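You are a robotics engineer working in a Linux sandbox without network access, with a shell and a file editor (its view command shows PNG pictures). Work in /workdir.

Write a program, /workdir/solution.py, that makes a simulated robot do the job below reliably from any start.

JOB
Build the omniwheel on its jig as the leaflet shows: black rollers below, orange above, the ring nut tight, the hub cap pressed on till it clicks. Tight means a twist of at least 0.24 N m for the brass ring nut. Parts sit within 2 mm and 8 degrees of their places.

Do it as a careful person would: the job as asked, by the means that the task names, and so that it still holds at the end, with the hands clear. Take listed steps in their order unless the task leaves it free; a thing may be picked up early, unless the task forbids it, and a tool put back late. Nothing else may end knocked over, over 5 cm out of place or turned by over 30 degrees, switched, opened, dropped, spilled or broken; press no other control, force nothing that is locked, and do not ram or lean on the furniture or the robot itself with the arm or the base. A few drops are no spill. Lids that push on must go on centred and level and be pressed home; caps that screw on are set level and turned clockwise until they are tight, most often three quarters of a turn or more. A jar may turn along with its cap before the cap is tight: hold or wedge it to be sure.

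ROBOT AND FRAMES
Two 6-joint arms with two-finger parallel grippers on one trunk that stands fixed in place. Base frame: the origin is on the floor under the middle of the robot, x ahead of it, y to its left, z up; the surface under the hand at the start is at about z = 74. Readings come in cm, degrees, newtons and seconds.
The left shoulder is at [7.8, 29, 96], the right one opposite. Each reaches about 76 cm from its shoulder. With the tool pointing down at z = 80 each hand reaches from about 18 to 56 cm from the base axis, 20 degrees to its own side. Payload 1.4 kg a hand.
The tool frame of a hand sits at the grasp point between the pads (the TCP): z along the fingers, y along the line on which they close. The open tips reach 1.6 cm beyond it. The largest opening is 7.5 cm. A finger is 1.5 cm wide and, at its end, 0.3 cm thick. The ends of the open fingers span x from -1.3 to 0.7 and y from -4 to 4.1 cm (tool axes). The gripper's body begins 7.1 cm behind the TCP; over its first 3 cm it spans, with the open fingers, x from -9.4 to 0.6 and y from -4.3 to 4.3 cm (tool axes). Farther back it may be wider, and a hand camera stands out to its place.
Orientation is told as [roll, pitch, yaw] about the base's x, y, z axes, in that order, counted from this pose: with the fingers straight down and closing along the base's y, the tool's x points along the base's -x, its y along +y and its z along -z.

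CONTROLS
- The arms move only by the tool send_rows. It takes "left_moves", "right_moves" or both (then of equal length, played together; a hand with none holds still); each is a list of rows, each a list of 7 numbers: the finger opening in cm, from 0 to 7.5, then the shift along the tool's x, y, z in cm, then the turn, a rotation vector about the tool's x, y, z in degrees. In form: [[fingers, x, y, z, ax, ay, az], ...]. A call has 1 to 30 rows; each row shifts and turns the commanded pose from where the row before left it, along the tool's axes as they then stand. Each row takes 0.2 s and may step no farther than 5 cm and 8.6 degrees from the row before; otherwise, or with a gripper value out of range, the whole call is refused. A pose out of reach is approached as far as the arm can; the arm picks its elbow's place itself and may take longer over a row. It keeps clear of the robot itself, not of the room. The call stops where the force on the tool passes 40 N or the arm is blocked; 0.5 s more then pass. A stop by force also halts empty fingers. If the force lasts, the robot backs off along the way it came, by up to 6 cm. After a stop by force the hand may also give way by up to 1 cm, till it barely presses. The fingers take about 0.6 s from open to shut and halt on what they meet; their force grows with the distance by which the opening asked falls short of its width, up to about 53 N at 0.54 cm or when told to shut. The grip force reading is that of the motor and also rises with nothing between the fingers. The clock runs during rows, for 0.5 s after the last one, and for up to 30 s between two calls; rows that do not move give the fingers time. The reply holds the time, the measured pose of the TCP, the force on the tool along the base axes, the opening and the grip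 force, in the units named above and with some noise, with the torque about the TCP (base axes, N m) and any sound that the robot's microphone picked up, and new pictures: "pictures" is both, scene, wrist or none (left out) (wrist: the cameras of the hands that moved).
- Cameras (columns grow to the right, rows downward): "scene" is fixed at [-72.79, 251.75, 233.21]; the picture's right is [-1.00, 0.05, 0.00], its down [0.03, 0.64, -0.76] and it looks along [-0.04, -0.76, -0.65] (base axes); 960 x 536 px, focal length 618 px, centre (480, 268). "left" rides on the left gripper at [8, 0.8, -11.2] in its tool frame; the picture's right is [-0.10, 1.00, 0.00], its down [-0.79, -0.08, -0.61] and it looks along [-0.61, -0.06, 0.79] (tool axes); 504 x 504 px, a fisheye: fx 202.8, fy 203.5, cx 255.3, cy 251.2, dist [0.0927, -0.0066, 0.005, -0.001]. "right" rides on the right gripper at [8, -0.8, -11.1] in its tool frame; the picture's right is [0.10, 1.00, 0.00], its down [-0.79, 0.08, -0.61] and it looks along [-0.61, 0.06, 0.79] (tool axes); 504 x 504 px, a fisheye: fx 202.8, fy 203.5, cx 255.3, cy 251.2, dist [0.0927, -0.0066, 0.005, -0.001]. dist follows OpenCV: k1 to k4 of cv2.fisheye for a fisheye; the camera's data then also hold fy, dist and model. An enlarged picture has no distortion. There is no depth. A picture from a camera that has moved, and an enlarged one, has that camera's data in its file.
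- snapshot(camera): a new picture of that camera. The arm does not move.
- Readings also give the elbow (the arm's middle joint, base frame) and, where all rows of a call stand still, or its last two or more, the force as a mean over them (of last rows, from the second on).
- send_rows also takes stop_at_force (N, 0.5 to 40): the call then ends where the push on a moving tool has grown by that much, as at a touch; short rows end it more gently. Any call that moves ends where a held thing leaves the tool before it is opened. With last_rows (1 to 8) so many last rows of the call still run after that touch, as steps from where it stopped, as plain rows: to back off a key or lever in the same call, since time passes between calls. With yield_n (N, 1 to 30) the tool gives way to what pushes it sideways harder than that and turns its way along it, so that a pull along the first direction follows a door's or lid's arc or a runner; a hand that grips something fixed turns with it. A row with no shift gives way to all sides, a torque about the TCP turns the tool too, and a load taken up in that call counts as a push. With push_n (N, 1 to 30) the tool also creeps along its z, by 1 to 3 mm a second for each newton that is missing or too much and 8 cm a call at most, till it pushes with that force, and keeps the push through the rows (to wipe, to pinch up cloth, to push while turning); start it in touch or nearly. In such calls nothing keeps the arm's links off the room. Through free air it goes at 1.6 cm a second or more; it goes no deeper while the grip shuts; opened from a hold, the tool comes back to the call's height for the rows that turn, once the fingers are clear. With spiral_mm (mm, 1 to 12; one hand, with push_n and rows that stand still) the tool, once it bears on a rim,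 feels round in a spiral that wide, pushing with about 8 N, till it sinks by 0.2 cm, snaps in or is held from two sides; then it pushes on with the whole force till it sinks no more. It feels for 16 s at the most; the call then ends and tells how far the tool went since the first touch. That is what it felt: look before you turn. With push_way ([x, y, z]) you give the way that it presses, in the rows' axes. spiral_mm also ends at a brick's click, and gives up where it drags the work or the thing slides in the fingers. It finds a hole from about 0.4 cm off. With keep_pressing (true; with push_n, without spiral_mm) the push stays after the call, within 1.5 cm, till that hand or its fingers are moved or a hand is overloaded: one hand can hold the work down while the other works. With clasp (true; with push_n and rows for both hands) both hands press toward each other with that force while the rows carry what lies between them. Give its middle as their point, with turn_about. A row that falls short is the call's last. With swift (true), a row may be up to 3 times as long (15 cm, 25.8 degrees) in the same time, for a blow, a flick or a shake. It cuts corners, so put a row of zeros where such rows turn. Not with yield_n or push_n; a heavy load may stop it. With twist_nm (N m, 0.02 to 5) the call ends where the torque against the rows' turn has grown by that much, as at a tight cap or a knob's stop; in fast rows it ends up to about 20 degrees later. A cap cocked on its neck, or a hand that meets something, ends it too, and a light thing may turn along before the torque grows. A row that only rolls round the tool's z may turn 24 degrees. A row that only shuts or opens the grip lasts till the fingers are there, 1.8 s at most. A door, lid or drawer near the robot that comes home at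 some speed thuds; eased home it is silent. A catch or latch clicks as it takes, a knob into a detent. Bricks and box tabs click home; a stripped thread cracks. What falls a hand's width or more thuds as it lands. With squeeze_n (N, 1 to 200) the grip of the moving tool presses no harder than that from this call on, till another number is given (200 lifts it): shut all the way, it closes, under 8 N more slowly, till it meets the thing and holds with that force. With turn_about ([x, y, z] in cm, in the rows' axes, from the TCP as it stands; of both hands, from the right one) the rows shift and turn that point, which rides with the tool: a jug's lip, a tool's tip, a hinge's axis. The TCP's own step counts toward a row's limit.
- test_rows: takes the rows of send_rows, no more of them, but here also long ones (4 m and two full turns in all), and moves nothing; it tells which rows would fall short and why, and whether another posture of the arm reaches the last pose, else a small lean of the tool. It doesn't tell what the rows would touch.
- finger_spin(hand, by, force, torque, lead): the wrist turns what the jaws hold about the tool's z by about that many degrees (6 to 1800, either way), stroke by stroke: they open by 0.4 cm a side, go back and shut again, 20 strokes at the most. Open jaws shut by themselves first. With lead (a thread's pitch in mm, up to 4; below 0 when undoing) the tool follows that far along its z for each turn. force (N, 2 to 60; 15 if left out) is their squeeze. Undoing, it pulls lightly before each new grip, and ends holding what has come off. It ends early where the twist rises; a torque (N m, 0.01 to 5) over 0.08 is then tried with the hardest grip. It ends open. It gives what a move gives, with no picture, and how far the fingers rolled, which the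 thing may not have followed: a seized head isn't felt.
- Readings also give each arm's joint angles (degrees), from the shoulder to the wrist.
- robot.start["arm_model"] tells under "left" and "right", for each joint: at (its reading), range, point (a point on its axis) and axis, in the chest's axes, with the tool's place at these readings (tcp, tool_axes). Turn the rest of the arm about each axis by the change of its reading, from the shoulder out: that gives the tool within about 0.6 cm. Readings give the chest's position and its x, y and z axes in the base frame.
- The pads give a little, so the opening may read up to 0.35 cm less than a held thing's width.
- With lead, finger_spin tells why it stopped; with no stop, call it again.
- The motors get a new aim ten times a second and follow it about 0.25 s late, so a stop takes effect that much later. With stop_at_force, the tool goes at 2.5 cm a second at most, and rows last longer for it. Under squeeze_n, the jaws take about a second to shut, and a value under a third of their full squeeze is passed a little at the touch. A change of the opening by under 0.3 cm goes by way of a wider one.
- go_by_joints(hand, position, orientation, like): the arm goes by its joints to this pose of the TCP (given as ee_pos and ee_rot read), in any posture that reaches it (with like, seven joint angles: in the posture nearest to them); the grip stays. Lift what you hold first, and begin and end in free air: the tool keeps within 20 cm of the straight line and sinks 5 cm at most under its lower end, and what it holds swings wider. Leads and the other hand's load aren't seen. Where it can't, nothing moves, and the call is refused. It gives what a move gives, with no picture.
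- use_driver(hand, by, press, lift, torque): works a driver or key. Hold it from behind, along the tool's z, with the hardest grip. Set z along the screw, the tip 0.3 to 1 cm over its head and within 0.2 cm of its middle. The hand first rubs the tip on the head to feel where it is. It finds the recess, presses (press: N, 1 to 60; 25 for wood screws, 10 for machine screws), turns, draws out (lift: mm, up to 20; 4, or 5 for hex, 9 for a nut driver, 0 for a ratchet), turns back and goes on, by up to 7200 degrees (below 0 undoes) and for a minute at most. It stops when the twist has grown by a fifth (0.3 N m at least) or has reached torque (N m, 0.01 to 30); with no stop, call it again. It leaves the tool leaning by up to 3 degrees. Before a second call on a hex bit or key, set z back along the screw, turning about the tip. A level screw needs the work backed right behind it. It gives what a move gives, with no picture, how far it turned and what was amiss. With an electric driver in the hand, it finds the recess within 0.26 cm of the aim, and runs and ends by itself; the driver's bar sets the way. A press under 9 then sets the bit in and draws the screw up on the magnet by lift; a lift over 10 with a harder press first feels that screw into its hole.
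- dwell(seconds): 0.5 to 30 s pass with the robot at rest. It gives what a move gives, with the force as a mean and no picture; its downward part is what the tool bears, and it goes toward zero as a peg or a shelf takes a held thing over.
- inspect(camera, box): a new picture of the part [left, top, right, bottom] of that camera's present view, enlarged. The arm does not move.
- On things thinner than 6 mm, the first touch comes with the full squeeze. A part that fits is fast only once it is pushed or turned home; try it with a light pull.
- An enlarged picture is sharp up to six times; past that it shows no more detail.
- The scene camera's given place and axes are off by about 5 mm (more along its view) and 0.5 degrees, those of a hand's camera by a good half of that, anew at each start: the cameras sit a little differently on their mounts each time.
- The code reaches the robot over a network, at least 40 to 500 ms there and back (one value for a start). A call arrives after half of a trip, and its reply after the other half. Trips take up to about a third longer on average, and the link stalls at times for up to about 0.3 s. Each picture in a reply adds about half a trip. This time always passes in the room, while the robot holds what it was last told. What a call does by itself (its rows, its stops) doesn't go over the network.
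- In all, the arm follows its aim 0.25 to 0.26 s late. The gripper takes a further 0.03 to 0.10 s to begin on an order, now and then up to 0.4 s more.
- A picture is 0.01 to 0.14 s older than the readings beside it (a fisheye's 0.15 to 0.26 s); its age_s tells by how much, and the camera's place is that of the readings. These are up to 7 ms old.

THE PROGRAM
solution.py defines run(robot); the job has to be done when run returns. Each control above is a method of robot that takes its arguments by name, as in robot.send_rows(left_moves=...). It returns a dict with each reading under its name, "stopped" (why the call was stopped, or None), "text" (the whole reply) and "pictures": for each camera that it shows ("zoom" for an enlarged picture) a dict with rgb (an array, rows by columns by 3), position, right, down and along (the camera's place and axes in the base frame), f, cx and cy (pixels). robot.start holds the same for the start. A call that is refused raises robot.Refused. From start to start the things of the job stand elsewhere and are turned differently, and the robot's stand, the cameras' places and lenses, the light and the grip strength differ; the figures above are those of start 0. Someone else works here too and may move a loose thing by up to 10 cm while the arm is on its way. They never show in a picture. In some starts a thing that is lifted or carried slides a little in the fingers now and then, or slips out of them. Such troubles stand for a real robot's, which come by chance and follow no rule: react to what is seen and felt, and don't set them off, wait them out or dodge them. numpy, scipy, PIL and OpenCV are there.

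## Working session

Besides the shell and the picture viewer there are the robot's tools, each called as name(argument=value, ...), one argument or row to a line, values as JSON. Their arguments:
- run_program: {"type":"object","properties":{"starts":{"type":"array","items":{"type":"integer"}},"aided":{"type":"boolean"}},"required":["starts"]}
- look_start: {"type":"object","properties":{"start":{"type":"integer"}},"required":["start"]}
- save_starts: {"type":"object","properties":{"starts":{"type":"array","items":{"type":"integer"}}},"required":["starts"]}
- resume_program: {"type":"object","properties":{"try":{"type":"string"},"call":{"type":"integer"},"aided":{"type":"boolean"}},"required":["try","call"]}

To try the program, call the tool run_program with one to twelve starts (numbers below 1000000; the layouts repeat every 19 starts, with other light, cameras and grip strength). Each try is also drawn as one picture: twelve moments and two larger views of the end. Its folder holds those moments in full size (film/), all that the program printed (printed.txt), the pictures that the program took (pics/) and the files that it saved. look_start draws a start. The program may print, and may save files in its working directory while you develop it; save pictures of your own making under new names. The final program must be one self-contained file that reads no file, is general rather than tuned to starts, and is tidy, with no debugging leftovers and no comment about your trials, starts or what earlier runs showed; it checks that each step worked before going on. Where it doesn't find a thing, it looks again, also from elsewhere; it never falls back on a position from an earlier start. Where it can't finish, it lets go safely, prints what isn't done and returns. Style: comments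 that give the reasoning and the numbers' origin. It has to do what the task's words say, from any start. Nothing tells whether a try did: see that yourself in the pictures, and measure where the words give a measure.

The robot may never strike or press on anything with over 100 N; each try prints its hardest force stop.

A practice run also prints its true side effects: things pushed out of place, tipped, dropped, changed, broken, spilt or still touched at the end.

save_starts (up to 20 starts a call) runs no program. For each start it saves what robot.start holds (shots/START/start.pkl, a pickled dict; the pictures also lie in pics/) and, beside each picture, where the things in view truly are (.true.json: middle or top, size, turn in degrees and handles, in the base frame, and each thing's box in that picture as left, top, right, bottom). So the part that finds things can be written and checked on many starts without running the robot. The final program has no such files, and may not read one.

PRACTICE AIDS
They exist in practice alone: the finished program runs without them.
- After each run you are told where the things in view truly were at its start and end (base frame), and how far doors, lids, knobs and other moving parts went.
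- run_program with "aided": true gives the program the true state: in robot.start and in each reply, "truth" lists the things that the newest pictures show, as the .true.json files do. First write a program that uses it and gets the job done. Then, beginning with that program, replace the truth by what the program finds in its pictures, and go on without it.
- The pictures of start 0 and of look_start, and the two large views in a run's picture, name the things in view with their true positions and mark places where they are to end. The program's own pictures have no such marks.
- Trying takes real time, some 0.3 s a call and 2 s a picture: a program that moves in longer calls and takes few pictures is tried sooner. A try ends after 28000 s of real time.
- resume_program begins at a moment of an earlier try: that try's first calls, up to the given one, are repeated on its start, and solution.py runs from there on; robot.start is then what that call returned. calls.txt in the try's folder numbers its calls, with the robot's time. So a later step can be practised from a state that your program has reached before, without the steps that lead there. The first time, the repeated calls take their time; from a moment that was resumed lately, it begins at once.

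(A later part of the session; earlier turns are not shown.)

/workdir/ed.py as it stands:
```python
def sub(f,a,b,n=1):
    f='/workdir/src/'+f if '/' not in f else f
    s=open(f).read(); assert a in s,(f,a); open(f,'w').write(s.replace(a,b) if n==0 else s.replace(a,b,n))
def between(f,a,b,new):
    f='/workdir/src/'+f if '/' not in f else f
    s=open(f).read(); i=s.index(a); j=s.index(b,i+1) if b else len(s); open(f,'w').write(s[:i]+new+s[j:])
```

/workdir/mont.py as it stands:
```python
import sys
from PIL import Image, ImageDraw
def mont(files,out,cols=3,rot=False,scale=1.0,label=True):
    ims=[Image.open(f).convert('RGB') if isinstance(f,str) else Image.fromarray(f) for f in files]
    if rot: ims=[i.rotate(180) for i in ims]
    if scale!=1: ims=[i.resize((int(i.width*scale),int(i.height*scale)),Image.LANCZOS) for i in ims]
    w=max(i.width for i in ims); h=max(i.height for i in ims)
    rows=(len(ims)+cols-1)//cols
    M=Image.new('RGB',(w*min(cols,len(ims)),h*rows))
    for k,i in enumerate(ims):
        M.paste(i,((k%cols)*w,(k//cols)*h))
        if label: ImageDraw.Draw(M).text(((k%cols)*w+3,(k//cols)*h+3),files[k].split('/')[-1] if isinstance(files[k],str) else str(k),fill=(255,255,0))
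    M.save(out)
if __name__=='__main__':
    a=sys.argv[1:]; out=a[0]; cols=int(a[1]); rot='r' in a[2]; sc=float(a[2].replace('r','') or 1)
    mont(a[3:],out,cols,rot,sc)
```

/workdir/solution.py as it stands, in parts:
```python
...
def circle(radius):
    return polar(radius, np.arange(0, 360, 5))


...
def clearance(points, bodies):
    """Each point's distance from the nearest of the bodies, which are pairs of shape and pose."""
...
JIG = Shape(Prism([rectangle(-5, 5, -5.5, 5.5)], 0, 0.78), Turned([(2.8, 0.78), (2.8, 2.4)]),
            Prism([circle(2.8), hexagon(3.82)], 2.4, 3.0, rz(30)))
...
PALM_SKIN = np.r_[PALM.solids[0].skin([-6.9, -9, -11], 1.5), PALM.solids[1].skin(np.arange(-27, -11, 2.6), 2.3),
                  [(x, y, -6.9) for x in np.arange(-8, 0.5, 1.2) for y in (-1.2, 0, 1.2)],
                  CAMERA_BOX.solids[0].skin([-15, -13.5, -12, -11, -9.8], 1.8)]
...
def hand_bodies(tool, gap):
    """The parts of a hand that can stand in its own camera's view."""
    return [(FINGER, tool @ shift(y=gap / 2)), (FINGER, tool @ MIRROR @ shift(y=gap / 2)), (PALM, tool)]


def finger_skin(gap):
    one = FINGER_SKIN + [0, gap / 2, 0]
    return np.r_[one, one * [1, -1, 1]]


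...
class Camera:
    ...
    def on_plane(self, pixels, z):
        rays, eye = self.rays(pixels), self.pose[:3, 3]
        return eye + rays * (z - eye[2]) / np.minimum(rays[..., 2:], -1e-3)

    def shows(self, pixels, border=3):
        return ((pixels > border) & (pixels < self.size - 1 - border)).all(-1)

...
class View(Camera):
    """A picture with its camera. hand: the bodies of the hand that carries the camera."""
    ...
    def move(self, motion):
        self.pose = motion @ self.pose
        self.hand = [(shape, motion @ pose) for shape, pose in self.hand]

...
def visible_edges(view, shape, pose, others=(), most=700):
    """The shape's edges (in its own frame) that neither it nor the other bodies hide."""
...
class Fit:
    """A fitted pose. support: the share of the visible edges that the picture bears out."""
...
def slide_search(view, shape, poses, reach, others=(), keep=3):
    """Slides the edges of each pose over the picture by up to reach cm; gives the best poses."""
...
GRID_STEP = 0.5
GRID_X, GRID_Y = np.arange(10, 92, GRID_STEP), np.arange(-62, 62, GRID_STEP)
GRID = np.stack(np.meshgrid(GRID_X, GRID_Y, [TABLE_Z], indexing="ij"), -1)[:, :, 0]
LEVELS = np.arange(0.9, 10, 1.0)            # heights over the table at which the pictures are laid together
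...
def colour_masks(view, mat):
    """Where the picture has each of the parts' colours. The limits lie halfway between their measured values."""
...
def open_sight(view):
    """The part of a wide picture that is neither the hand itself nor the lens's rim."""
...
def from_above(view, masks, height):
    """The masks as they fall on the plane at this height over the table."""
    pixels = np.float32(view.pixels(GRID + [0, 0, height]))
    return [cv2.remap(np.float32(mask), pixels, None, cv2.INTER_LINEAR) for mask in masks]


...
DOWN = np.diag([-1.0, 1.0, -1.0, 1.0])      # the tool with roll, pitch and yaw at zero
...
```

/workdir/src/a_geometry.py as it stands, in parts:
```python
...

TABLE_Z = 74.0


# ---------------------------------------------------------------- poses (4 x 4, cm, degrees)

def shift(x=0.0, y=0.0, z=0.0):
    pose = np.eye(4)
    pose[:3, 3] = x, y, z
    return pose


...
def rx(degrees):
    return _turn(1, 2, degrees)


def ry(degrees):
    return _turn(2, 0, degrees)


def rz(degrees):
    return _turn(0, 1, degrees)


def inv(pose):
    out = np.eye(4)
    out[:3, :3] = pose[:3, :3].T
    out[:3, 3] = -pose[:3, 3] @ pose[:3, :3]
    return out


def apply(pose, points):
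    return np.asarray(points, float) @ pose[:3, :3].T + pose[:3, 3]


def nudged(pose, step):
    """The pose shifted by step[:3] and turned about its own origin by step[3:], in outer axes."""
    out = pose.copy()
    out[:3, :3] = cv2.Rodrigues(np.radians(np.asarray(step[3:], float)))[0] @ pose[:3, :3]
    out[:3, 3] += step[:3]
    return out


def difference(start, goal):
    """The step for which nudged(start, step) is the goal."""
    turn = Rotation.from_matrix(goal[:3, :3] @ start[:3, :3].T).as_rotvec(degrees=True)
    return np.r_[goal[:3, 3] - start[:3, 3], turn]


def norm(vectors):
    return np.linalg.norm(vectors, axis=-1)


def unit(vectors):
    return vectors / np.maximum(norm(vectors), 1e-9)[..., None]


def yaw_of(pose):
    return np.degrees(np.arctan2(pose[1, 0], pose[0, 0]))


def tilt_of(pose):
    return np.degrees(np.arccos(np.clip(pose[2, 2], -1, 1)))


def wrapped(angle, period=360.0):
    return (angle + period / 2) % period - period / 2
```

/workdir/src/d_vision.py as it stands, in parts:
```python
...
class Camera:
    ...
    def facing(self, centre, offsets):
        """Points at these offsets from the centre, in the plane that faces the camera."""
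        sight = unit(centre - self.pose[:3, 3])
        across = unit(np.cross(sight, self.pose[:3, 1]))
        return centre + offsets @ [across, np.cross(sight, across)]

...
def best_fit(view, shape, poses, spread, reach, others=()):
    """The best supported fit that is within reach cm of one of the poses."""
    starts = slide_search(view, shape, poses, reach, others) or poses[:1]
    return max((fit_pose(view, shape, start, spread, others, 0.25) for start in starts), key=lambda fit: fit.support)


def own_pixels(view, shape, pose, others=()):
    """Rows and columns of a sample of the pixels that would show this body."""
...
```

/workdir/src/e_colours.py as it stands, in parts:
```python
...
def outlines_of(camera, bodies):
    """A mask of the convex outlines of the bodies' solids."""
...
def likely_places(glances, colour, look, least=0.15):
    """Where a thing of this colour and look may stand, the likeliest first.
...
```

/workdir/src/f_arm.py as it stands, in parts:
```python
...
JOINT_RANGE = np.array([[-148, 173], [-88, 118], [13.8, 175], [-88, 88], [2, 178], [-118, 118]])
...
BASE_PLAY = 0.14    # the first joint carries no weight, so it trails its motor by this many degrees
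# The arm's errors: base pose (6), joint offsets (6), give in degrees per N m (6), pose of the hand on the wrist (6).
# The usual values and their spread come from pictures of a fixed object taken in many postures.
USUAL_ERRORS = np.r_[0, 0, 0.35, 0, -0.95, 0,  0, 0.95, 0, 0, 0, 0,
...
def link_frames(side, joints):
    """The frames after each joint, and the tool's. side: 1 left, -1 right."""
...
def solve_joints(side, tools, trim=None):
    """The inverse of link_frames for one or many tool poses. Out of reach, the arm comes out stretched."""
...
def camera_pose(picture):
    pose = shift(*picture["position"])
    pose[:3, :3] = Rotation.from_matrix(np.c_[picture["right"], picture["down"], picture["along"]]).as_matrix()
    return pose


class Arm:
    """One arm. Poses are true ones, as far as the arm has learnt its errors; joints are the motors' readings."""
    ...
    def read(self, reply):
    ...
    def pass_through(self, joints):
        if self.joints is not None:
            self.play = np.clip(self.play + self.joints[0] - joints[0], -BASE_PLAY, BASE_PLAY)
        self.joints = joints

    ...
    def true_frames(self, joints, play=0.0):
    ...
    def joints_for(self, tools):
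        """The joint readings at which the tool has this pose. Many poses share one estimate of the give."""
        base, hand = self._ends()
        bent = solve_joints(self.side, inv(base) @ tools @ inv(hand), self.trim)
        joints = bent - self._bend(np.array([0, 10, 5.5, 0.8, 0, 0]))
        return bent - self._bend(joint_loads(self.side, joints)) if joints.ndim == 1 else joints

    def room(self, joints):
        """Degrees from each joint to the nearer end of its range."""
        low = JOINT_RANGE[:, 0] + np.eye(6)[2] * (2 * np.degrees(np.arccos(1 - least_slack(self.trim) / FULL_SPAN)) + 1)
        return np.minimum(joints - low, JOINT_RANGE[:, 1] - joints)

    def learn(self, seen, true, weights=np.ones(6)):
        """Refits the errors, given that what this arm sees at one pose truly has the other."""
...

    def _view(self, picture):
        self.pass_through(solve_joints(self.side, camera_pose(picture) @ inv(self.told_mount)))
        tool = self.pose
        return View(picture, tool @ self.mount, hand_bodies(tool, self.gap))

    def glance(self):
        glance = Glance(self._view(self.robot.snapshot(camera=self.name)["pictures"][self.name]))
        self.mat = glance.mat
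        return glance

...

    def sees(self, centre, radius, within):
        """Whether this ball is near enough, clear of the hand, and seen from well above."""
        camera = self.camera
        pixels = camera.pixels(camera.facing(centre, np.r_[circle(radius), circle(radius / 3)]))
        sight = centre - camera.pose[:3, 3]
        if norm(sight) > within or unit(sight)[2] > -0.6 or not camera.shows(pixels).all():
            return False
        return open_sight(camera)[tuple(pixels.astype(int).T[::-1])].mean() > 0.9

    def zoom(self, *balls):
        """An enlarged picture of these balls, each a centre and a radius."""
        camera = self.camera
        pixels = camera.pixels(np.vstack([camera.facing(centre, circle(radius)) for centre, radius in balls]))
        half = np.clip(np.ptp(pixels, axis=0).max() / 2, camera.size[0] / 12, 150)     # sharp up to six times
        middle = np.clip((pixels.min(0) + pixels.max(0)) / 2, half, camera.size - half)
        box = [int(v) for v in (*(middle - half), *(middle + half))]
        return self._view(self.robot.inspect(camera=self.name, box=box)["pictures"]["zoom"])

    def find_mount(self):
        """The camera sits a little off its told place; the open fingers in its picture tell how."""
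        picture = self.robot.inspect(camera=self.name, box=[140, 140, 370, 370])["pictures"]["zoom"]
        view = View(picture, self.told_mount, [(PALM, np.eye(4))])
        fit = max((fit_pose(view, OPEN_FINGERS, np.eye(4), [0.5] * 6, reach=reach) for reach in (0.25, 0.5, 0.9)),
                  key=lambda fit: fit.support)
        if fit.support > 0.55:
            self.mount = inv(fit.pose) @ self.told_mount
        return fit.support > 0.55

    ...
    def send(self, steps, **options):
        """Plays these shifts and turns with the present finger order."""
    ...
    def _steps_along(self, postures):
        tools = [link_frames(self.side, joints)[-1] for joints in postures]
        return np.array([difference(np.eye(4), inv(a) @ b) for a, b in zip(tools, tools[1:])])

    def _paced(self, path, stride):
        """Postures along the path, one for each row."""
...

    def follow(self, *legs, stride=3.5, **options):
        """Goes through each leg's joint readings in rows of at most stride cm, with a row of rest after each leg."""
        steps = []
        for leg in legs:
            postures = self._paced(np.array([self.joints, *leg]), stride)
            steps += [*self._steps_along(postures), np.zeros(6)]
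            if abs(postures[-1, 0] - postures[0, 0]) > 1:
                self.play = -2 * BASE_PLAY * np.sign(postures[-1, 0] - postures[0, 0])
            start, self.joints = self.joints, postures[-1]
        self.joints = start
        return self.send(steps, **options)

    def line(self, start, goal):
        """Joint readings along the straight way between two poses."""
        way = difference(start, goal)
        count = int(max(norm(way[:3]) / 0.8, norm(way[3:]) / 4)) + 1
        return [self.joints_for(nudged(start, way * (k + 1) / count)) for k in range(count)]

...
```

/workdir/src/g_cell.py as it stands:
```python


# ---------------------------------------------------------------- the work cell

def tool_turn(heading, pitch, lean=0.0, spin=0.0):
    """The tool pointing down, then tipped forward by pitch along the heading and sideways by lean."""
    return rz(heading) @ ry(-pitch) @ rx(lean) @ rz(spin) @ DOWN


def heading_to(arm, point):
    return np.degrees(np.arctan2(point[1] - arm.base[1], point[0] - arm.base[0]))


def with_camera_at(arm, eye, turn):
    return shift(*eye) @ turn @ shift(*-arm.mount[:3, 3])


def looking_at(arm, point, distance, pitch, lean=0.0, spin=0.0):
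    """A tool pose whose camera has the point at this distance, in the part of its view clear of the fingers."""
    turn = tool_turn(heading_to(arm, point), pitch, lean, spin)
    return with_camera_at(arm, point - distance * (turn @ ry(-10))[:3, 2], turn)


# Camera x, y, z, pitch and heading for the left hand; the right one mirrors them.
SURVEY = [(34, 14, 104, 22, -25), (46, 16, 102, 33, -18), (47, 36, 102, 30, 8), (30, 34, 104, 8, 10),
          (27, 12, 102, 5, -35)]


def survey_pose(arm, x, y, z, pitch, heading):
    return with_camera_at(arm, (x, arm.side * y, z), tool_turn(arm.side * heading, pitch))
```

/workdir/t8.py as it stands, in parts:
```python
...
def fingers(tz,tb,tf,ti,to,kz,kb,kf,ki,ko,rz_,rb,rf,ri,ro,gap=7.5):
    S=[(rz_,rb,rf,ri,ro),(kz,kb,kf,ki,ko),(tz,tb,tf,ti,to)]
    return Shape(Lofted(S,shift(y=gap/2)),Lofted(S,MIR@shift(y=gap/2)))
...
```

View /workdir/my/a.png

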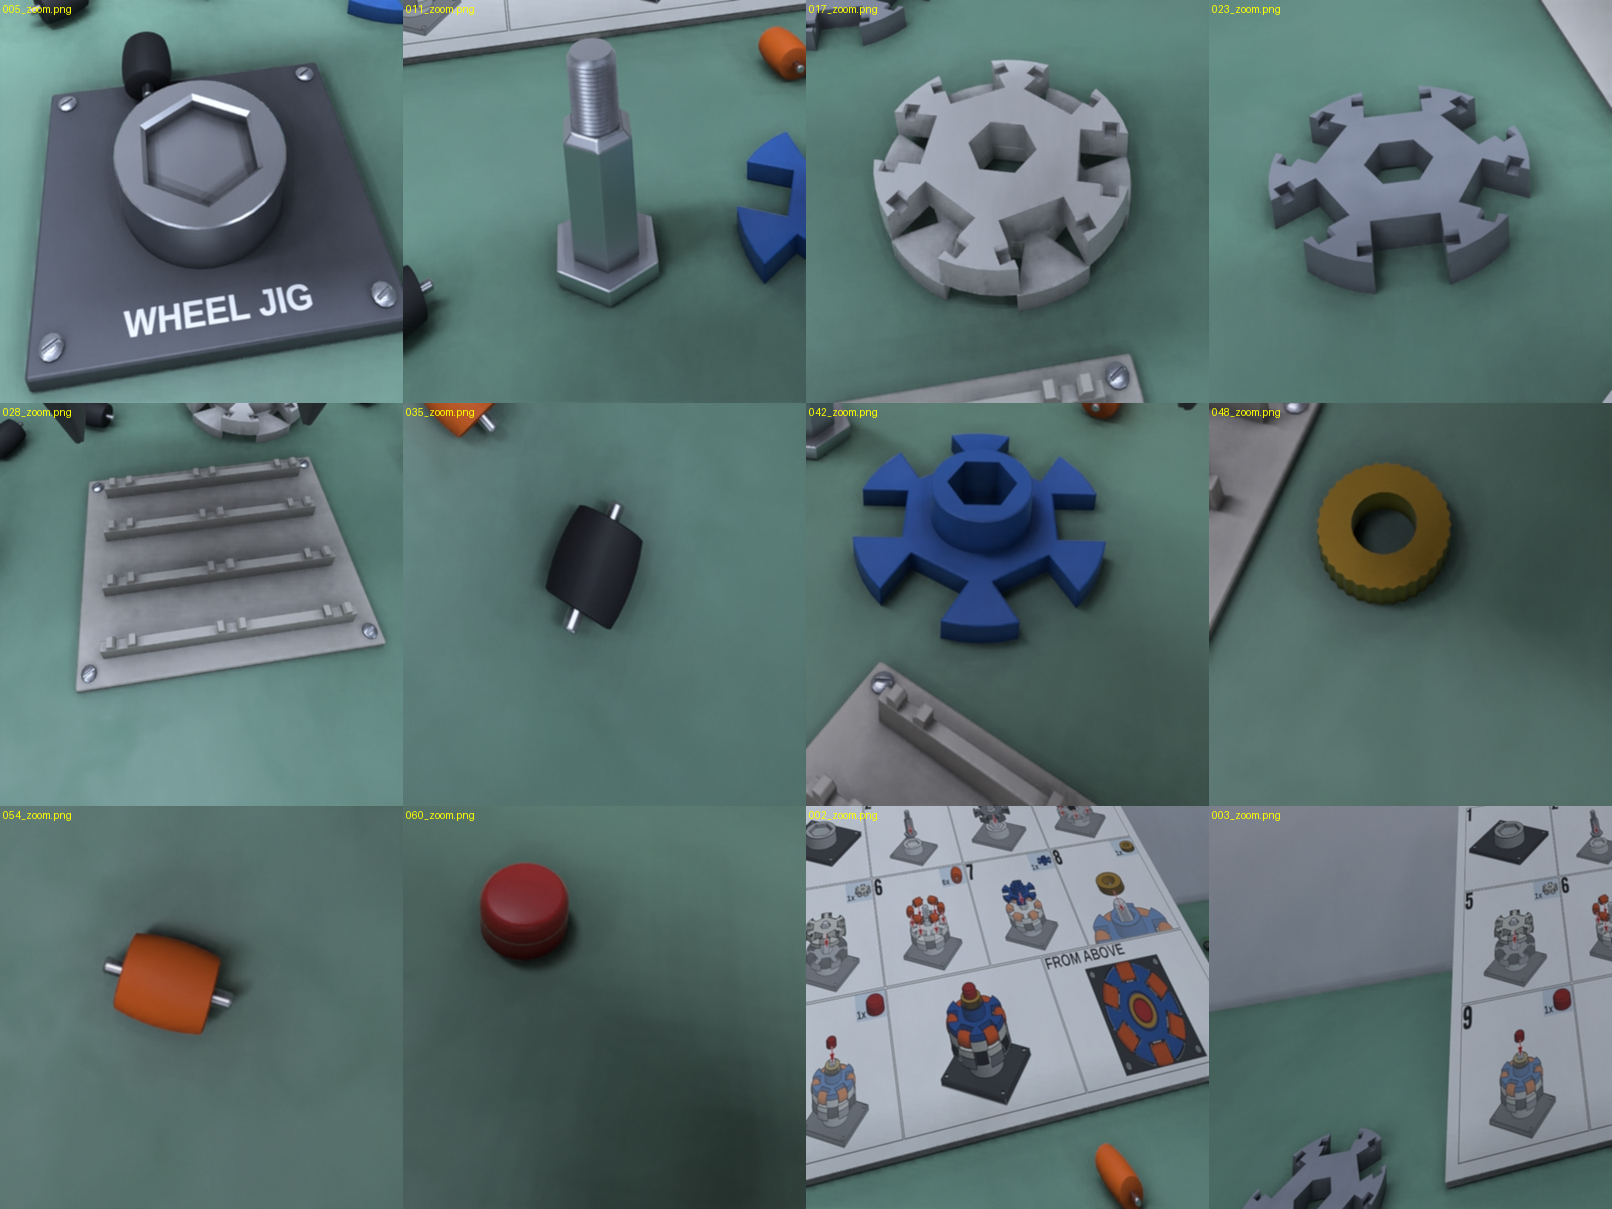

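```bash
cd /workdir && python - <<'EOF'
from ed import *
between('f_arm.py','    def follow(self','    def line(self','''    def follow(self, *legs, stride=3.5, **options):
        """Goes through each leg's joint readings in rows of at most stride cm, with a row of rest after each leg."""
        postures = [self.joints]
        for leg in legs:
            paced = self._paced(np.r_[postures[-1:], np.clip(leg, *JOINT_RANGE.T)], stride)
            postures += [*paced[1:], paced[-1]]
        for joints in postures:
            if abs(joints[0] - postures[-1][0]) > 4 * BASE_PLAY:
                self.pass_through(joints)
        return self.send(self._steps_along(postures), **options)

''')
between('f_arm.py','    def _view(self','    def glance(self','''    def _view(self, picture):
        self.pass_through(solve_joints(self.side, camera_pose(picture) @ inv(self.told_mount)))
        tool = self.pose
        return View(picture, tool @ self.mount, hand_bodies(tool, self.gap))

''')
open('src/g_cell.py','w').write('''

# ---------------------------------------------------------------- the work cell: getting about and finding things

def tool_turn(heading, pitch, lean=0.0, spin=0.0):
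    """The tool pointing down, then tipped forward by pitch along the heading and sideways by lean."""
    return rz(heading) @ ry(-pitch) @ rx(lean) @ rz(spin) @ DOWN


def heading_to(arm, point):
    return np.degrees(np.arctan2(point[1] - arm.base[1], point[0] - arm.base[0]))


def with_camera_at(arm, eye, turn):
    return shift(*eye) @ turn @ shift(*-arm.mount[:3, 3])


def looking_at(arm, point, distance, pitch, lean=0.0):
    """A tool pose whose camera has the point at this distance, in the part of its view clear of the fingers."""
    turn = tool_turn(heading_to(arm, point), pitch, lean)
    return with_camera_at(arm, point - distance * (turn @ ry(-10))[:3, 2], turn)


def raised(pose, height):
    return shift(z=height) @ pose


def placed(poses, points):
    """The points as each of the poses carries them."""
    return points @ np.swapaxes(poses[..., :3, :3], -1, -2) + poses[..., None, :3, 3]


def grid_cells(points):
    cells = np.round((points[..., :2] - GRID[0, 0, :2]) / GRID_STEP).astype(int)
    return tuple(np.moveaxis(np.clip(cells, 0, np.array(GRID.shape[:2]) - 1), -1, 0))


# Camera x, y, z, pitch and heading for the left hand; the right one mirrors them.
SURVEY = [(34, 14, 104, 22, -25), (27, 12, 102, 5, -35), (30, 34, 104, 8, 10), (46, 36, 98, 36, 8), (44, 16, 98, 38, -18)]
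HEADROOM = 1.2
GOOD_SUPPORT = 0.42     # right fits have 0.6 to 0.8, wrong ones 0.3 at most
# Standard deviations of a pose, along and about x, y, z.
UNTRAINED_ARM = np.array([2, 2, 2, 5, 5, 10])
TRAINED_ARM = np.array([0.15, 0.15, 0.12, 0.4, 0.4, 0.4])
ON_THE_TABLE = np.array([1, 1, 0.12, 0.5, 0.5, 10])
ON_SOMETHING = np.array([1, 1, 0.8, 10, 10, 10])


class Thing:
    def __init__(self, kind, fit):
        self.kind, self.pose, self.covariance = kind, fit.pose, fit.covariance
        self.seat = None        # its pose in its holder's frame, once it is fitted
        self.setbacks = 0

    @property
    def body(self):
        return self.kind.shape, self.pose

    @property
    def middle(self):
        return apply(self.pose, self.kind.shape.middle)


class Cell:
    """The two arms and what is known of the table. One arm works at a time; the other waits at its side."""

    def __init__(self, robot):
        self.arms = [Arm(robot, "left"), Arm(robot, "right")]
        self.working = None
        self.things = []
        self.held, self.in_hand = None, None
        self.clutter = np.full(GRID.shape[:2], 10.0)    # heights of everything that has no model

    def every(self, kind):
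        return [thing for thing in self.things if thing.kind is kind]

    def bodies(self, *left_out):
        return [thing.body for thing in self.things if thing is not self.held and thing not in left_out]

    def nearer_arm(self, point):
        return min(self.arms, key=lambda arm: norm(point - arm.base) - 4 * (arm is self.working))

    # ---- getting about

    def roof(self):
        """The height over the table above which the hand is free, with 1.5 cm to spare at the sides."""
        heights = self.clutter.copy()
        for shape, pose in self.bodies():
            points = apply(pose, shape.edges[:, :3])
            np.maximum.at(heights, grid_cells(points), points[:, 2] - TABLE_Z)
        return cv2.dilate(heights, cv2.getStructuringElement(cv2.MORPH_ELLIPSE, (7, 7)))

    def lift_needed(self, arm, tools):
        skin = [finger_skin(arm.gap), finger_skin(max(arm.opening, arm.gap)), PALM_SKIN]
        if self.held:
            skin.append(apply(self.in_hand, self.held.kind.shape.edges[::5, :3]))
        points = placed(np.asarray(tools), np.vstack(skin))
        return np.maximum((self.roof()[grid_cells(points)] + TABLE_Z + HEADROOM - points[..., 2]).max(-1), 0)

    def _route(self, arm, goal, descent=0.0):
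        """Straight up till the hand is free, across by the joints, and straight down."""
        start = arm.pose
        rise, fall = np.maximum(self.lift_needed(arm, [start, goal]), [0, descent])
        first, last = arm.joints_for(raised(start, rise)), arm.joints_for(raised(goal, fall))
        way = [arm.true_frames(joints)[-1] for joints in np.linspace(first, last, int(np.abs(last - first).max() / 2) + 2)]
        lifts = np.pad(self.lift_needed(arm, way), 1)
        lifts = np.minimum(np.maximum.accumulate(lifts)[2:], np.maximum.accumulate(lifts[::-1])[:1:-1])
        legs = [[arm.joints_for(raised(tool, lift)) for tool, lift in zip(way, lifts)] + [last]]
        if rise > 0:
            legs.insert(0, arm.line(start, raised(start, rise)))
        if fall > 0:
            legs.append(arm.line(raised(goal, fall), goal))
        return legs

    def park(self, arm):
        arm.follow(*self._route(arm, shift(22, 42 * arm.side, 98) @ tool_turn(35 * arm.side, 10)))

    def travel(self, arm, goal, descent=0.0):
        if arm is not self.working:
            self.park(self.arms[arm is self.arms[0]])
            self.working = arm
        arm.follow(*self._route(arm, goal, descent))

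    # ---- looking

    def viewpoint(self, arm, point, distance, lean=0.0):
        """A pose within reach and clear of everything, from which the point is seen near and from well above."""
        choices = [(distance + more, pitch) for more in range(0, 25, 3) for pitch in range(-30, 66, 5)]
        tools = np.array([looking_at(arm, point, *choice, lean) for choice in choices])
        cramped = np.maximum(5 - arm.room(arm.joints_for(tools)).min(1), 0)
        costs = [far + 0.3 * abs(pitch - 15) for far, pitch in choices] + 20 * (cramped + self.lift_needed(arm, tools))
        tool = tools[np.argmin(costs)]
        return raised(tool, self.lift_needed(arm, tool))

    def look(self, arm, point, radius, within, lean=None):
        """An enlarged picture of this ball. The hand moves only if it has to, or if a lean is asked for."""
        if lean is not None or not arm.sees(point, radius, within):
            self.travel(arm, self.viewpoint(arm, point, min(0.8 * within, 28), lean or 0))
        return arm.zoom((point, radius))

    def measure(self, arm, view, kind, look, place, others):
        """The fit of a thing of this kind and look within about 2 cm of the place, or None."""
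        fit = best_fit(view, kind.shape, shift(*place) @ look.poses, ON_SOMETHING, 2.2, others)
        # One picture tells little of the distance; it is exact once the thing is known to lie on the table.
        level = rz(yaw_of(fit.pose @ inv(look.poses[0]))) @ look.poses[0]
        middle = apply(level, kind.shape.middle)
        there = view.on_plane(view.pixels(apply(fit.pose, kind.shape.middle)), TABLE_Z + middle[2])
        level = shift(*(there - middle)) @ level
        if clearance(apply(level, kind.shape.edges[:, :3]), others).min() > -0.1:
            on_table = fit_pose(view, kind.shape, level, ON_THE_TABLE, others)
            if on_table.support > 0.85 * fit.support:
                fit = on_table
        coloured = colour_masks(view, arm.mat)[kind.colour][own_pixels(view, kind.shape, fit.pose, others)]
        return fit if fit.support > GOOD_SUPPORT and coloured.size > 20 and coloured.mean() > 0.45 else None

    def refine(self, arm, view, thing):
        """Brings the thing's pose up to date from a new picture. False if it is no longer there."""
        kind, others = thing.kind, self.bodies(thing)
        fit = fit_pose(view, kind.shape, thing.pose, thing.covariance + np.diag(TRAINED_ARM ** 2), others, 0.3)
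        if fit.support < GOOD_SUPPORT + 0.1:
            for look in kind.looks:
                fresh = self.measure(arm, view, kind, look, thing.pose[:3, 3] - look.poses[0, :3, 3], others)
                if fresh and fresh.support > fit.support + 0.03:
                    fit = fresh
        if fit.support > GOOD_SUPPORT:
            thing.pose, thing.covariance = fit.pose, fit.covariance
        return fit.support > GOOD_SUPPORT

    # ---- the jig as the arms' common landmark

    def find_jig(self, arm, glance):
        """The first sight of the jig. Its pose, set level on the table, defines the frame in which both arms work."""
        look = FIXED_JIG.looks[0]
        for place in likely_places([glance], FIXED_JIG.colour, look)[:3]:
            view = arm.zoom((place + [0, 0, 1], 10))
            eye = view.pose[:3, 3]
            poses = np.concatenate([shift(*(eye + (place - eye) * stretch)) @ look.poses for stretch in (1, 0.93, 1.07)])
            fit = max((fit_pose(view, JIG, start, UNTRAINED_ARM, reach=0.45) for start in slide_search(view, JIG, poses, 3)),
                      key=lambda fit: fit.support)
            if fit.support > GOOD_SUPPORT:
                if not self.things:
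                    level = shift(*fit.pose[:2, 3], TABLE_Z) @ rz(wrapped(yaw_of(fit.pose), 180))
                    self.things.append(Thing(FIXED_JIG, Fit(level, np.zeros((6, 6)))))
                known = self.things[0].pose
                arm.learn(fit.pose @ rz(180 * (fit.pose[:3, 0] @ known[:3, 0] < 0)), known)
                return

    def sight_jig(self, arm):
        jig = self.things[0]
        if arm.sees(jig.middle, 5, 55, clear=0.6):
            view = arm.zoom((jig.middle, 9))
            fit = best_fit(view, JIG, jig.pose[None], 0.3 * UNTRAINED_ARM, 1.5, self.bodies(jig))
            if fit.support > GOOD_SUPPORT:
                arm.learn(fit.pose, jig.pose)

    # ---- finding the parts

    def glance_round(self, arm):
        taken = []
        for x, y, z, pitch, heading in SURVEY:
            self.travel(arm, with_camera_at(arm, (x, arm.side * y, z), tool_turn(arm.side * heading, pitch)))
            glance = arm.glance()
            taken.append((glance, arm.joints, arm.play))
            if arm.sightings:
                self.sight_jig(arm)
            else:
                self.find_jig(arm, glance)
        if not arm.sightings:
            raise Unfinished("the %s hand's camera can't find the jig" % arm.name)
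        if len(arm.sightings) <= len(SURVEY):
            for lean in (-25, 25):
                self.travel(arm, self.viewpoint(arm, self.things[0].middle, 22, lean))
                self.sight_jig(arm)
        for glance, joints, play in taken:
            glance.view.move(arm.true_frames(joints, play)[-1] @ arm.mount @ inv(glance.view.pose))
        return [glance for glance, _, _ in taken]

    def identify(self, glances, kinds, spare=4):
        """Takes a closer look at the likeliest places for the things that are still missing."""
        leads = {kind: [(look, place) for look in kind.looks
                        for place in likely_places(glances, kind.colour, look)[:kind.count + spare]]
                 for kind in kinds if len(self.every(kind)) < kind.count}
        while any(leads.values()):
            batch = []
            for kind in leads:
                known = self.every(kind)
                fresh = [(look, place) for look, place in leads[kind] if all(norm((place - thing.middle)[:2]) > 1.4 for thing in known)]
                missing = kind.count - len(known)
                batch += [(kind, *lead) for lead in fresh[:missing]]
                leads[kind] = fresh[missing:] if missing else []
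            side = self.working.side
            for kind, look, place in sorted(batch, key=lambda lead: lead[2][1] * side < 0):
                arm = self.arms[int(place[1] < 0)]
                view = self.look(arm, place + apply(look.poses[0], kind.shape.middle), kind.shape.radius + 2, 42)
                fit = self.measure(arm, view, kind, look, place, self.bodies())
                if fit and all(norm(fit.pose[:3, 3] - thing.pose[:3, 3]) > 1.4 for thing in self.every(kind)):
                    self.things.append(Thing(kind, fit))

    def carve_clutter(self, glances):
        """A place is free where any picture shows the mat, or a known thing, through it."""
        free = np.zeros((len(LEVELS), *GRID.shape[:2]), bool)
        for glance in glances:
            known = (glance.masks["green"] | outlines_of(glance.view, self.bodies())) & glance.sight
            free |= [from_above(glance.view, [known], level)[0] > 0.9 for level in LEVELS]
        free[:, GRID_X < 24] = True     # the mat ends there, in front of the robot
        self.clutter = np.r_[0, LEVELS[1:], 15][np.cumprod(~free, axis=0).sum(0)]

    def survey(self):
        glances = []
        for arm in sorted(self.arms, key=lambda arm: arm is not self.working):
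            for x in (21, 27, 33) if arm.mount is arm.told_mount else ():
                arm.opening = 7.5
                self.travel(arm, shift(x, 22 * arm.side, 88) @ tool_turn(0, -22))
                if arm.find_mount():
                    break
            glances += self.glance_round(arm)
        self.identify(glances, SEARCH_ORDER)
        self.carve_clutter(glances)

    def search_near(self, kind, point):
        """Looks for a thing that was last seen at this point."""
        arm, glances = self.nearer_arm(point), []
        for lean in (-20, 20):
            self.travel(arm, self.viewpoint(arm, point, 30, lean))
            glances.append(arm.glance())
        self.identify(glances, [kind], spare=1)
''')
between('f_arm.py','    def sees(self','    def zoom(self','''    def sees(self, centre, radius, within, clear=0.9):
        """Whether this ball is near enough, this much clear of the hand, and seen from well above."""
        camera = self.camera
        pixels = camera.pixels(camera.facing(centre, np.r_[circle(radius), circle(radius / 3)]))
        sight = centre - camera.pose[:3, 3]
        if norm(sight) > within or unit(sight)[2] > -0.6 or not camera.shows(pixels).all():
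            return False
        return open_sight(camera)[tuple(pixels.astype(int).T[::-1])].mean() > clear

''')
sub('a_geometry.py','''TABLE_Z = 74.0
''','''TABLE_Z = 74.0


class Unfinished(Exception):
    """The job can't go on; the text tells why."""
''')
EOF
cat > dev_head.py <<'EOF'


# ================================================================ development only
import pickle, time, traceback, sys, os
np.set_printoptions(precision=2, suppress=True, linewidth=200)
LOG = []
NOTES = open('notes.txt', 'w') if os.getcwd() != '/workdir' else sys.stdout
SPY = None
class Spy:
    def __init__(s, robot):
        global SPY
        s.r = robot; s.start = robot.start; s.Refused = robot.Refused; s.n = 0; s.clock = 0; s.wait = 0; SPY = s; s.t0 = time.time(); s.pic = 0
    def __getattr__(s, name):
        def call(**kw):
            t = time.time(); r = getattr(s.r, name)(**kw); s.wait += time.time() - t; s.n += 1; s.clock = r.get('clock', s.clock)
            LOG.append(('call', s.n, name, kw, {k: v for k, v in r.items() if k != 'pictures'}))
            if r.get('stopped'): note('   STOPPED', r['stopped'])
            for k in r:
                if 'sound' in k or 'hear' in k: note('   SOUND', k, r[k])
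            return r
        return call
def note(*a):
    print('[%d %.0f]' % (SPY.n, SPY.clock) if SPY else '', *[round(float(x), 2) if isinstance(x, (float, np.floating)) else x for x in a], file=NOTES, flush=True)
def dump():
    pickle.dump(LOG, open('log.pkl', 'wb'))
def _named(): return {k: v for k, v in globals().items() if isinstance(v, (Kind, Shape))}
def save_obj(obj, name):
    ids = {id(v): k for k, v in _named().items()}
    class P(pickle.Pickler):
        def persistent_id(s, o):
            if isinstance(o, Spy): return 'SPY'
            if isinstance(o, type) and globals().get(o.__name__) is o: return o.__name__
            return ids.get(id(o))
    with open(name, 'wb') as f: P(f).dump(obj)
def load_obj(name):
    class U(pickle.Unpickler):
        def persistent_load(s, k): return globals()[k]
    return U(open(name, 'rb')).load()
def _view_state(v):
    d = {k: x for k, x in v.__dict__.items() if k not in ('smooth', 'slope_x', 'slope_y')}; d['rgb'] = cv2.imencode('.png', v.rgb)[1]; return d
def _view_restore(v, d):
    View.__init__(v, dict(rgb=cv2.imdecode(d['rgb'], 1), f=d['focal'][0], fy=d['focal'][1], cx=d['centre'][0] + .5, cy=d['centre'][1] + .5, dist=d['fisheye']), d['pose'], d['hand'])
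View.__getstate__ = _view_state; View.__setstate__ = _view_restore
def _arm_state(a):
    d = dict(a.__dict__); d['lens'] = {k: v for k, v in a.lens.items() if k != 'rgb'}; return d
def _arm_restore(a, d): a.__dict__.update(d); a.lens['rgb'] = np.zeros((504, 504, 3), np.uint8)
Arm.__getstate__ = _arm_state; Arm.__setstate__ = _arm_restore
def drawn(view, items, others=(), text=''):
    im = view.rgb.copy()
    for k, (sh, T) in enumerate(items):
        e = visible_edges(view, sh, T, [b for j, b in enumerate(items) if j != k] + list(others), most=900)
        for u in view.pixels(apply(T, e[:, :3])): cv2.circle(im, (int(u[0] * 16), int(u[1] * 16)), 10, [(255, 255, 0), (255, 0, 255), (0, 255, 255), (255, 0, 0)][k % 4], -1, cv2.LINE_AA, 4)
    im = np.ascontiguousarray(im[::-1, ::-1]); cv2.putText(im, text, (5, 30), 0, 0.55, (255, 255, 255), 1, cv2.LINE_AA); return im
def shot(tag, view, items, others=(), text=''):
    cv2.imwrite('o%03d_%s.jpg' % (SPY.n, tag.replace(' ', '_')), drawn(view, items, others, text)[..., ::-1])
FITS = []
_fit_pose = fit_pose
def fit_pose(*a, **k):
    f = _fit_pose(*a, **k); FITS.append(f); del FITS[:-20]; return f
def wrap(cls, name):
    def deco(fn):
        old = getattr(cls, name); setattr(cls, name, lambda *a, **k: fn(old, *a, **k))
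    return deco
@wrap(Arm, 'learn')
def _(old, arm, seen, true, *a):
    before = arm.pose; old(arm, seen, true, *a)
    note('  learn', arm.name, len(arm.sightings), 'miss', difference(true, seen), 'left', difference(true, arm.pose @ inv(before) @ seen), 'd4', arm.errors[9])
@wrap(Arm, 'find_mount')
def _(old, arm):
    r = old(arm); note('mount', arm.name, r, max(f.support for f in FITS[-3:]), difference(arm.told_mount, arm.mount)); return r
@wrap(Cell, 'measure')
def _(old, c, arm, view, kind, look, place, others):
    del FITS[:]; f = old(c, arm, view, kind, look, place, others); b = f or max(FITS, key=lambda f: f.support)
    col = colour_masks(view, arm.mat)[kind.colour][own_pixels(view, kind.shape, b.pose, others)]
    note(' measure', kind.name, arm.name, place, 'OK' if f else 'NO', b.pose[:3, 3], 'tilt', tilt_of(b.pose), 'sup', np.array([x.support for x in FITS]), 'col', col.mean() if col.size else -1., col.size)
    if SPY:
        shot('measure', view, [(kind.shape, b.pose)], others, '%s %.2f %s' % (kind.name, b.support, bool(f)))
        save_obj((arm.mat, view, kind, kind.looks.index(look), place, others, b), 'm%03d.pkl' % SPY.n)
    return f
@wrap(Cell, 'refine')
def _(old, c, arm, view, thing):
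    was = thing.pose; cov = thing.covariance; del FITS[:]; r = old(c, arm, view, thing); s = max(f.support for f in FITS)
    note(' refine', thing.kind.name, arm.name, r, 'sup', s, 'moved', difference(was, thing.pose), 'at', thing.pose[:3, 3])
    if SPY:
        shot('refine', view, [thing.body], c.bodies(thing), '%s %.2f %s' % (thing.kind.name, s, r))
        save_obj((arm.mat, view, thing.kind, was, cov, c.bodies(thing), thing.pose), 'r%03d.pkl' % SPY.n)
    return r
@wrap(Cell, 'carve_clutter')
def _(old, c, glances):
    old(c, glances)
    if SPY: save_obj([g.view for g in glances], 'glances%03d.pkl' % SPY.n)
EOF
cat > dev_run.py <<'EOF'
def run(robot):
    global NOTES
    NOTES = open('notes.txt', 'w')
    robot = Spy(robot)
    try: main(robot)
    except Exception: traceback.print_exc(); traceback.print_exc(file=NOTES)
    note('END real %.0f wait %.0f' % (time.time() - robot.t0, robot.wait))
    dump()
EOF
cat > x6.py <<'EOF'
def main(robot):
    c = Cell(robot); c.survey(); save_obj(c, 'state%03d.pkl' % robot.n)
    print([(k.name[:5], len(c.every(k))) for k in SEARCH_ORDER if len(c.every(k)) != k.count])
EOF
cat > lib.py <<'EOF'
import glob, glob as _g, pickle, time, sys, os, json, re
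for _f in sorted(_g.glob('/workdir/src/[a-y]_*.py'))+['/workdir/dev_head.py']: exec(compile(open(_f).read(),_f,'exec'))
from mont import mont
np.set_printoptions(precision=2,suppress=True,linewidth=220)
class R0: start=pickle.load(open('/workdir/shots/0/start.pkl','rb'))
def truth(layout):
    out={}
    for f in _g.glob('/workdir/shots/%d/pics/*.true.json'%layout):
        j=json.load(open(f)); j=j if isinstance(j,list) else next(v for v in j.values() if isinstance(v,list))
        for t in j:
            if 'centre' in t: out[(t['name'],tuple(np.round(t['centre'],1)))]=t.get('yaw',0)
    for f in _g.glob('/workdir/runs/007_start%d/out.pkl'%(layout+19)):
        for c in pickle.load(open(f,'rb')):
            for t in c['truth']: out[(t['name'],tuple(np.round(t['centre'],1)))]=t.get('yaw',0)
    res=[]
    for (n,c),y in out.items():
        if not any(n==m and norm(np.array(c)-d)<.5 for m,d,_ in res): res.append((n,np.array(c),y))
    return res
EOF
cat > mk.sh <<'EOF'
#!/bin/sh
cd /workdir && cat src/[a-y]_*.py dev_head.py dev_run.py "$@" > solution.py && python -c "import solution"
EOF
chmod +x mk.sh; mkdir -p old; mv t[0-9]*.py x[1-5].py base.py old/
cat > t1.py <<'EOF'
from lib import *
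# dry run of the motion with a fake robot
class Fake:
    start=R0.start; Refused=Exception
    def __init__(s): s.T={n:link_frames(sd,np.delete(s.start[n+'_joint angles'],2))[-1] for n,sd in (('left',1),('right',-1))}; s.rows=0
    def send_rows(s,**k):
        r=dict(s.start); r['stopped']=None
        for n,sd in (('left',1),('right',-1)):
            for row in k.get(n+'_moves',[]):
                assert norm(np.array(row[1:4]))<=5 and norm(np.array(row[4:]))<=8.6,row
                s.T[n]=s.T[n]@nudged(np.eye(4),np.array(row[1:])); s.rows+=1
            r[n+'_joint angles']=np.insert(solve_joints(sd,s.T[n]),2,0); r[n+'_ee_pos']=s.T[n][:3,3]
        return r
if __name__=='__main__':
    f=Fake(); c=Cell(f)
    for arm in c.arms:
        goals=[shift(21, 22 * arm.side, 88) @ tool_turn(0, -22)]+[with_camera_at(arm, (x, arm.side * y, z), tool_turn(arm.side * h, p)) for x,y,z,p,h in SURVEY]+[c.viewpoint(arm,np.array(p,float),22,l) for p,l in (((50,0,75),-25),((50,0,75),25),((80,30*arm.side,75),0),((30,15*arm.side,75),0))]
        for g in goals:
            t=time.time(); n=f.rows; c.travel(arm,g); print(arm.name,f.rows-n,round(time.time()-t,2),g[:3,3],difference(arm.pose,g),arm.joints)
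EOF
python t1.py && ./mk.sh x6.py
```

```text
left 17 0.1 [21. 22. 88.] [0.04 0.03 0.04 0.   0.01 0.14] [ 17.31  13.04 122.87  65.54  83.02  15.98]
left 10 0.05 [44.18  8.36 96.69] [-0.05 -0.09 -0.    0.    0.   -0.14] [29.52 26.51 75.04 56.06 91.1   4.37]
left 5 0.02 [33.88  6.2  91.61] [-0.06 -0.07 -0.    0.01  0.   -0.14] [39.83 27.05 84.92 62.75 89.64  4.85]
left 10 0.04 [39.49 34.85 94.1 ] [-0.01  0.08 -0.   -0.    0.    0.14] [-8.36 17.42 92.9  61.6  90.23  1.61]
left 7 0.02 [59.02 37.01 93.71] [ 0.02 -0.13  0.    0.   -0.   -0.14] [-7.49 36.7  70.33 36.43 90.27  0.34]
left 9 0.02 [56.28 11.16 94.17] [-0.05 -0.12 -0.    0.   -0.   -0.14] [20.76 35.24 72.42 33.76 91.29  2.39]
left 6 0.02 [50.55  7.15 90.15] [ 0.06  0.11  0.   -0.    0.    0.14] [ 18.58  48.59  56.78  57.11  58.67 -16.72]
left 8 0.03 [42.95 -4.49 89.54] [-0.08 -0.09 -0.    0.01 -0.   -0.14] [ 51.27  50.81  53.45  58.71 120.43  18.43]
left 14 0.03 [70.6  29.19 88.86] [ 0.    0.16  0.   -0.   -0.    0.14] [ 0.78 63.29 37.71 33.29 90.42  0.57]
left 15 0.05 [29.63 14.28 88.99] [-0.04 -0.06 -0.    0.    0.   -0.14] [ 33.38   2.23 122.95  39.55  89.7    1.45]
right 19 0.07 [ 21. -22.  88.] [-0.02  0.04  0.   -0.01  0.01  0.14] [ 17.46  13.11 122.68  65.71  83.21  16.11]
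right 10 0.03 [44.21 -8.35 96.8 ] [-0.05  0.09 -0.   -0.    0.    0.14] [29.61 26.61 74.65 56.38 91.4   4.46]
right 5 0.01 [33.93 -6.17 91.71] [-0.06  0.07 -0.   -0.01  0.    0.14] [39.92 27.17 84.52 63.06 89.91  4.95]
right 10 0.03 [ 39.54 -34.87  94.2 ] [-0.01 -0.08 -0.    0.    0.   -0.14] [-8.25 17.52 92.54 61.87 90.5   1.72]
right 7 0.02 [ 59.02 -37.02  93.82] [ 0.02  0.13  0.   -0.   -0.    0.14] [-7.4  36.69 70.09 36.68 90.58  0.42]
right 9 0.02 [ 56.28 -11.17  94.28] [-0.05  0.12 -0.   -0.   -0.    0.14] [20.84 35.22 72.19 34.02 91.61  2.46]
right 8 0.02 [42.95  4.54 89.64] [-0.08  0.09 -0.   -0.01 -0.    0.14] [ 51.37  51.1   52.74  59.29 120.7   18.58]
right 8 0.03 [50.59 -7.17 90.25] [ 0.06 -0.11  0.    0.    0.   -0.14] [ 18.61  48.55  56.56  57.26  58.93 -16.63]
right 10 0.02 [ 70.59 -29.2   88.97] [ 0.   -0.16  0.    0.   -0.   -0.14] [ 0.86 63.23 37.57 33.5  90.73  0.62]
right 15 0.05 [ 29.66 -14.26  89.09] [-0.04  0.06 -0.   -0.    0.    0.14] [ 33.52   2.23 122.69  39.82  90.     1.59]
```

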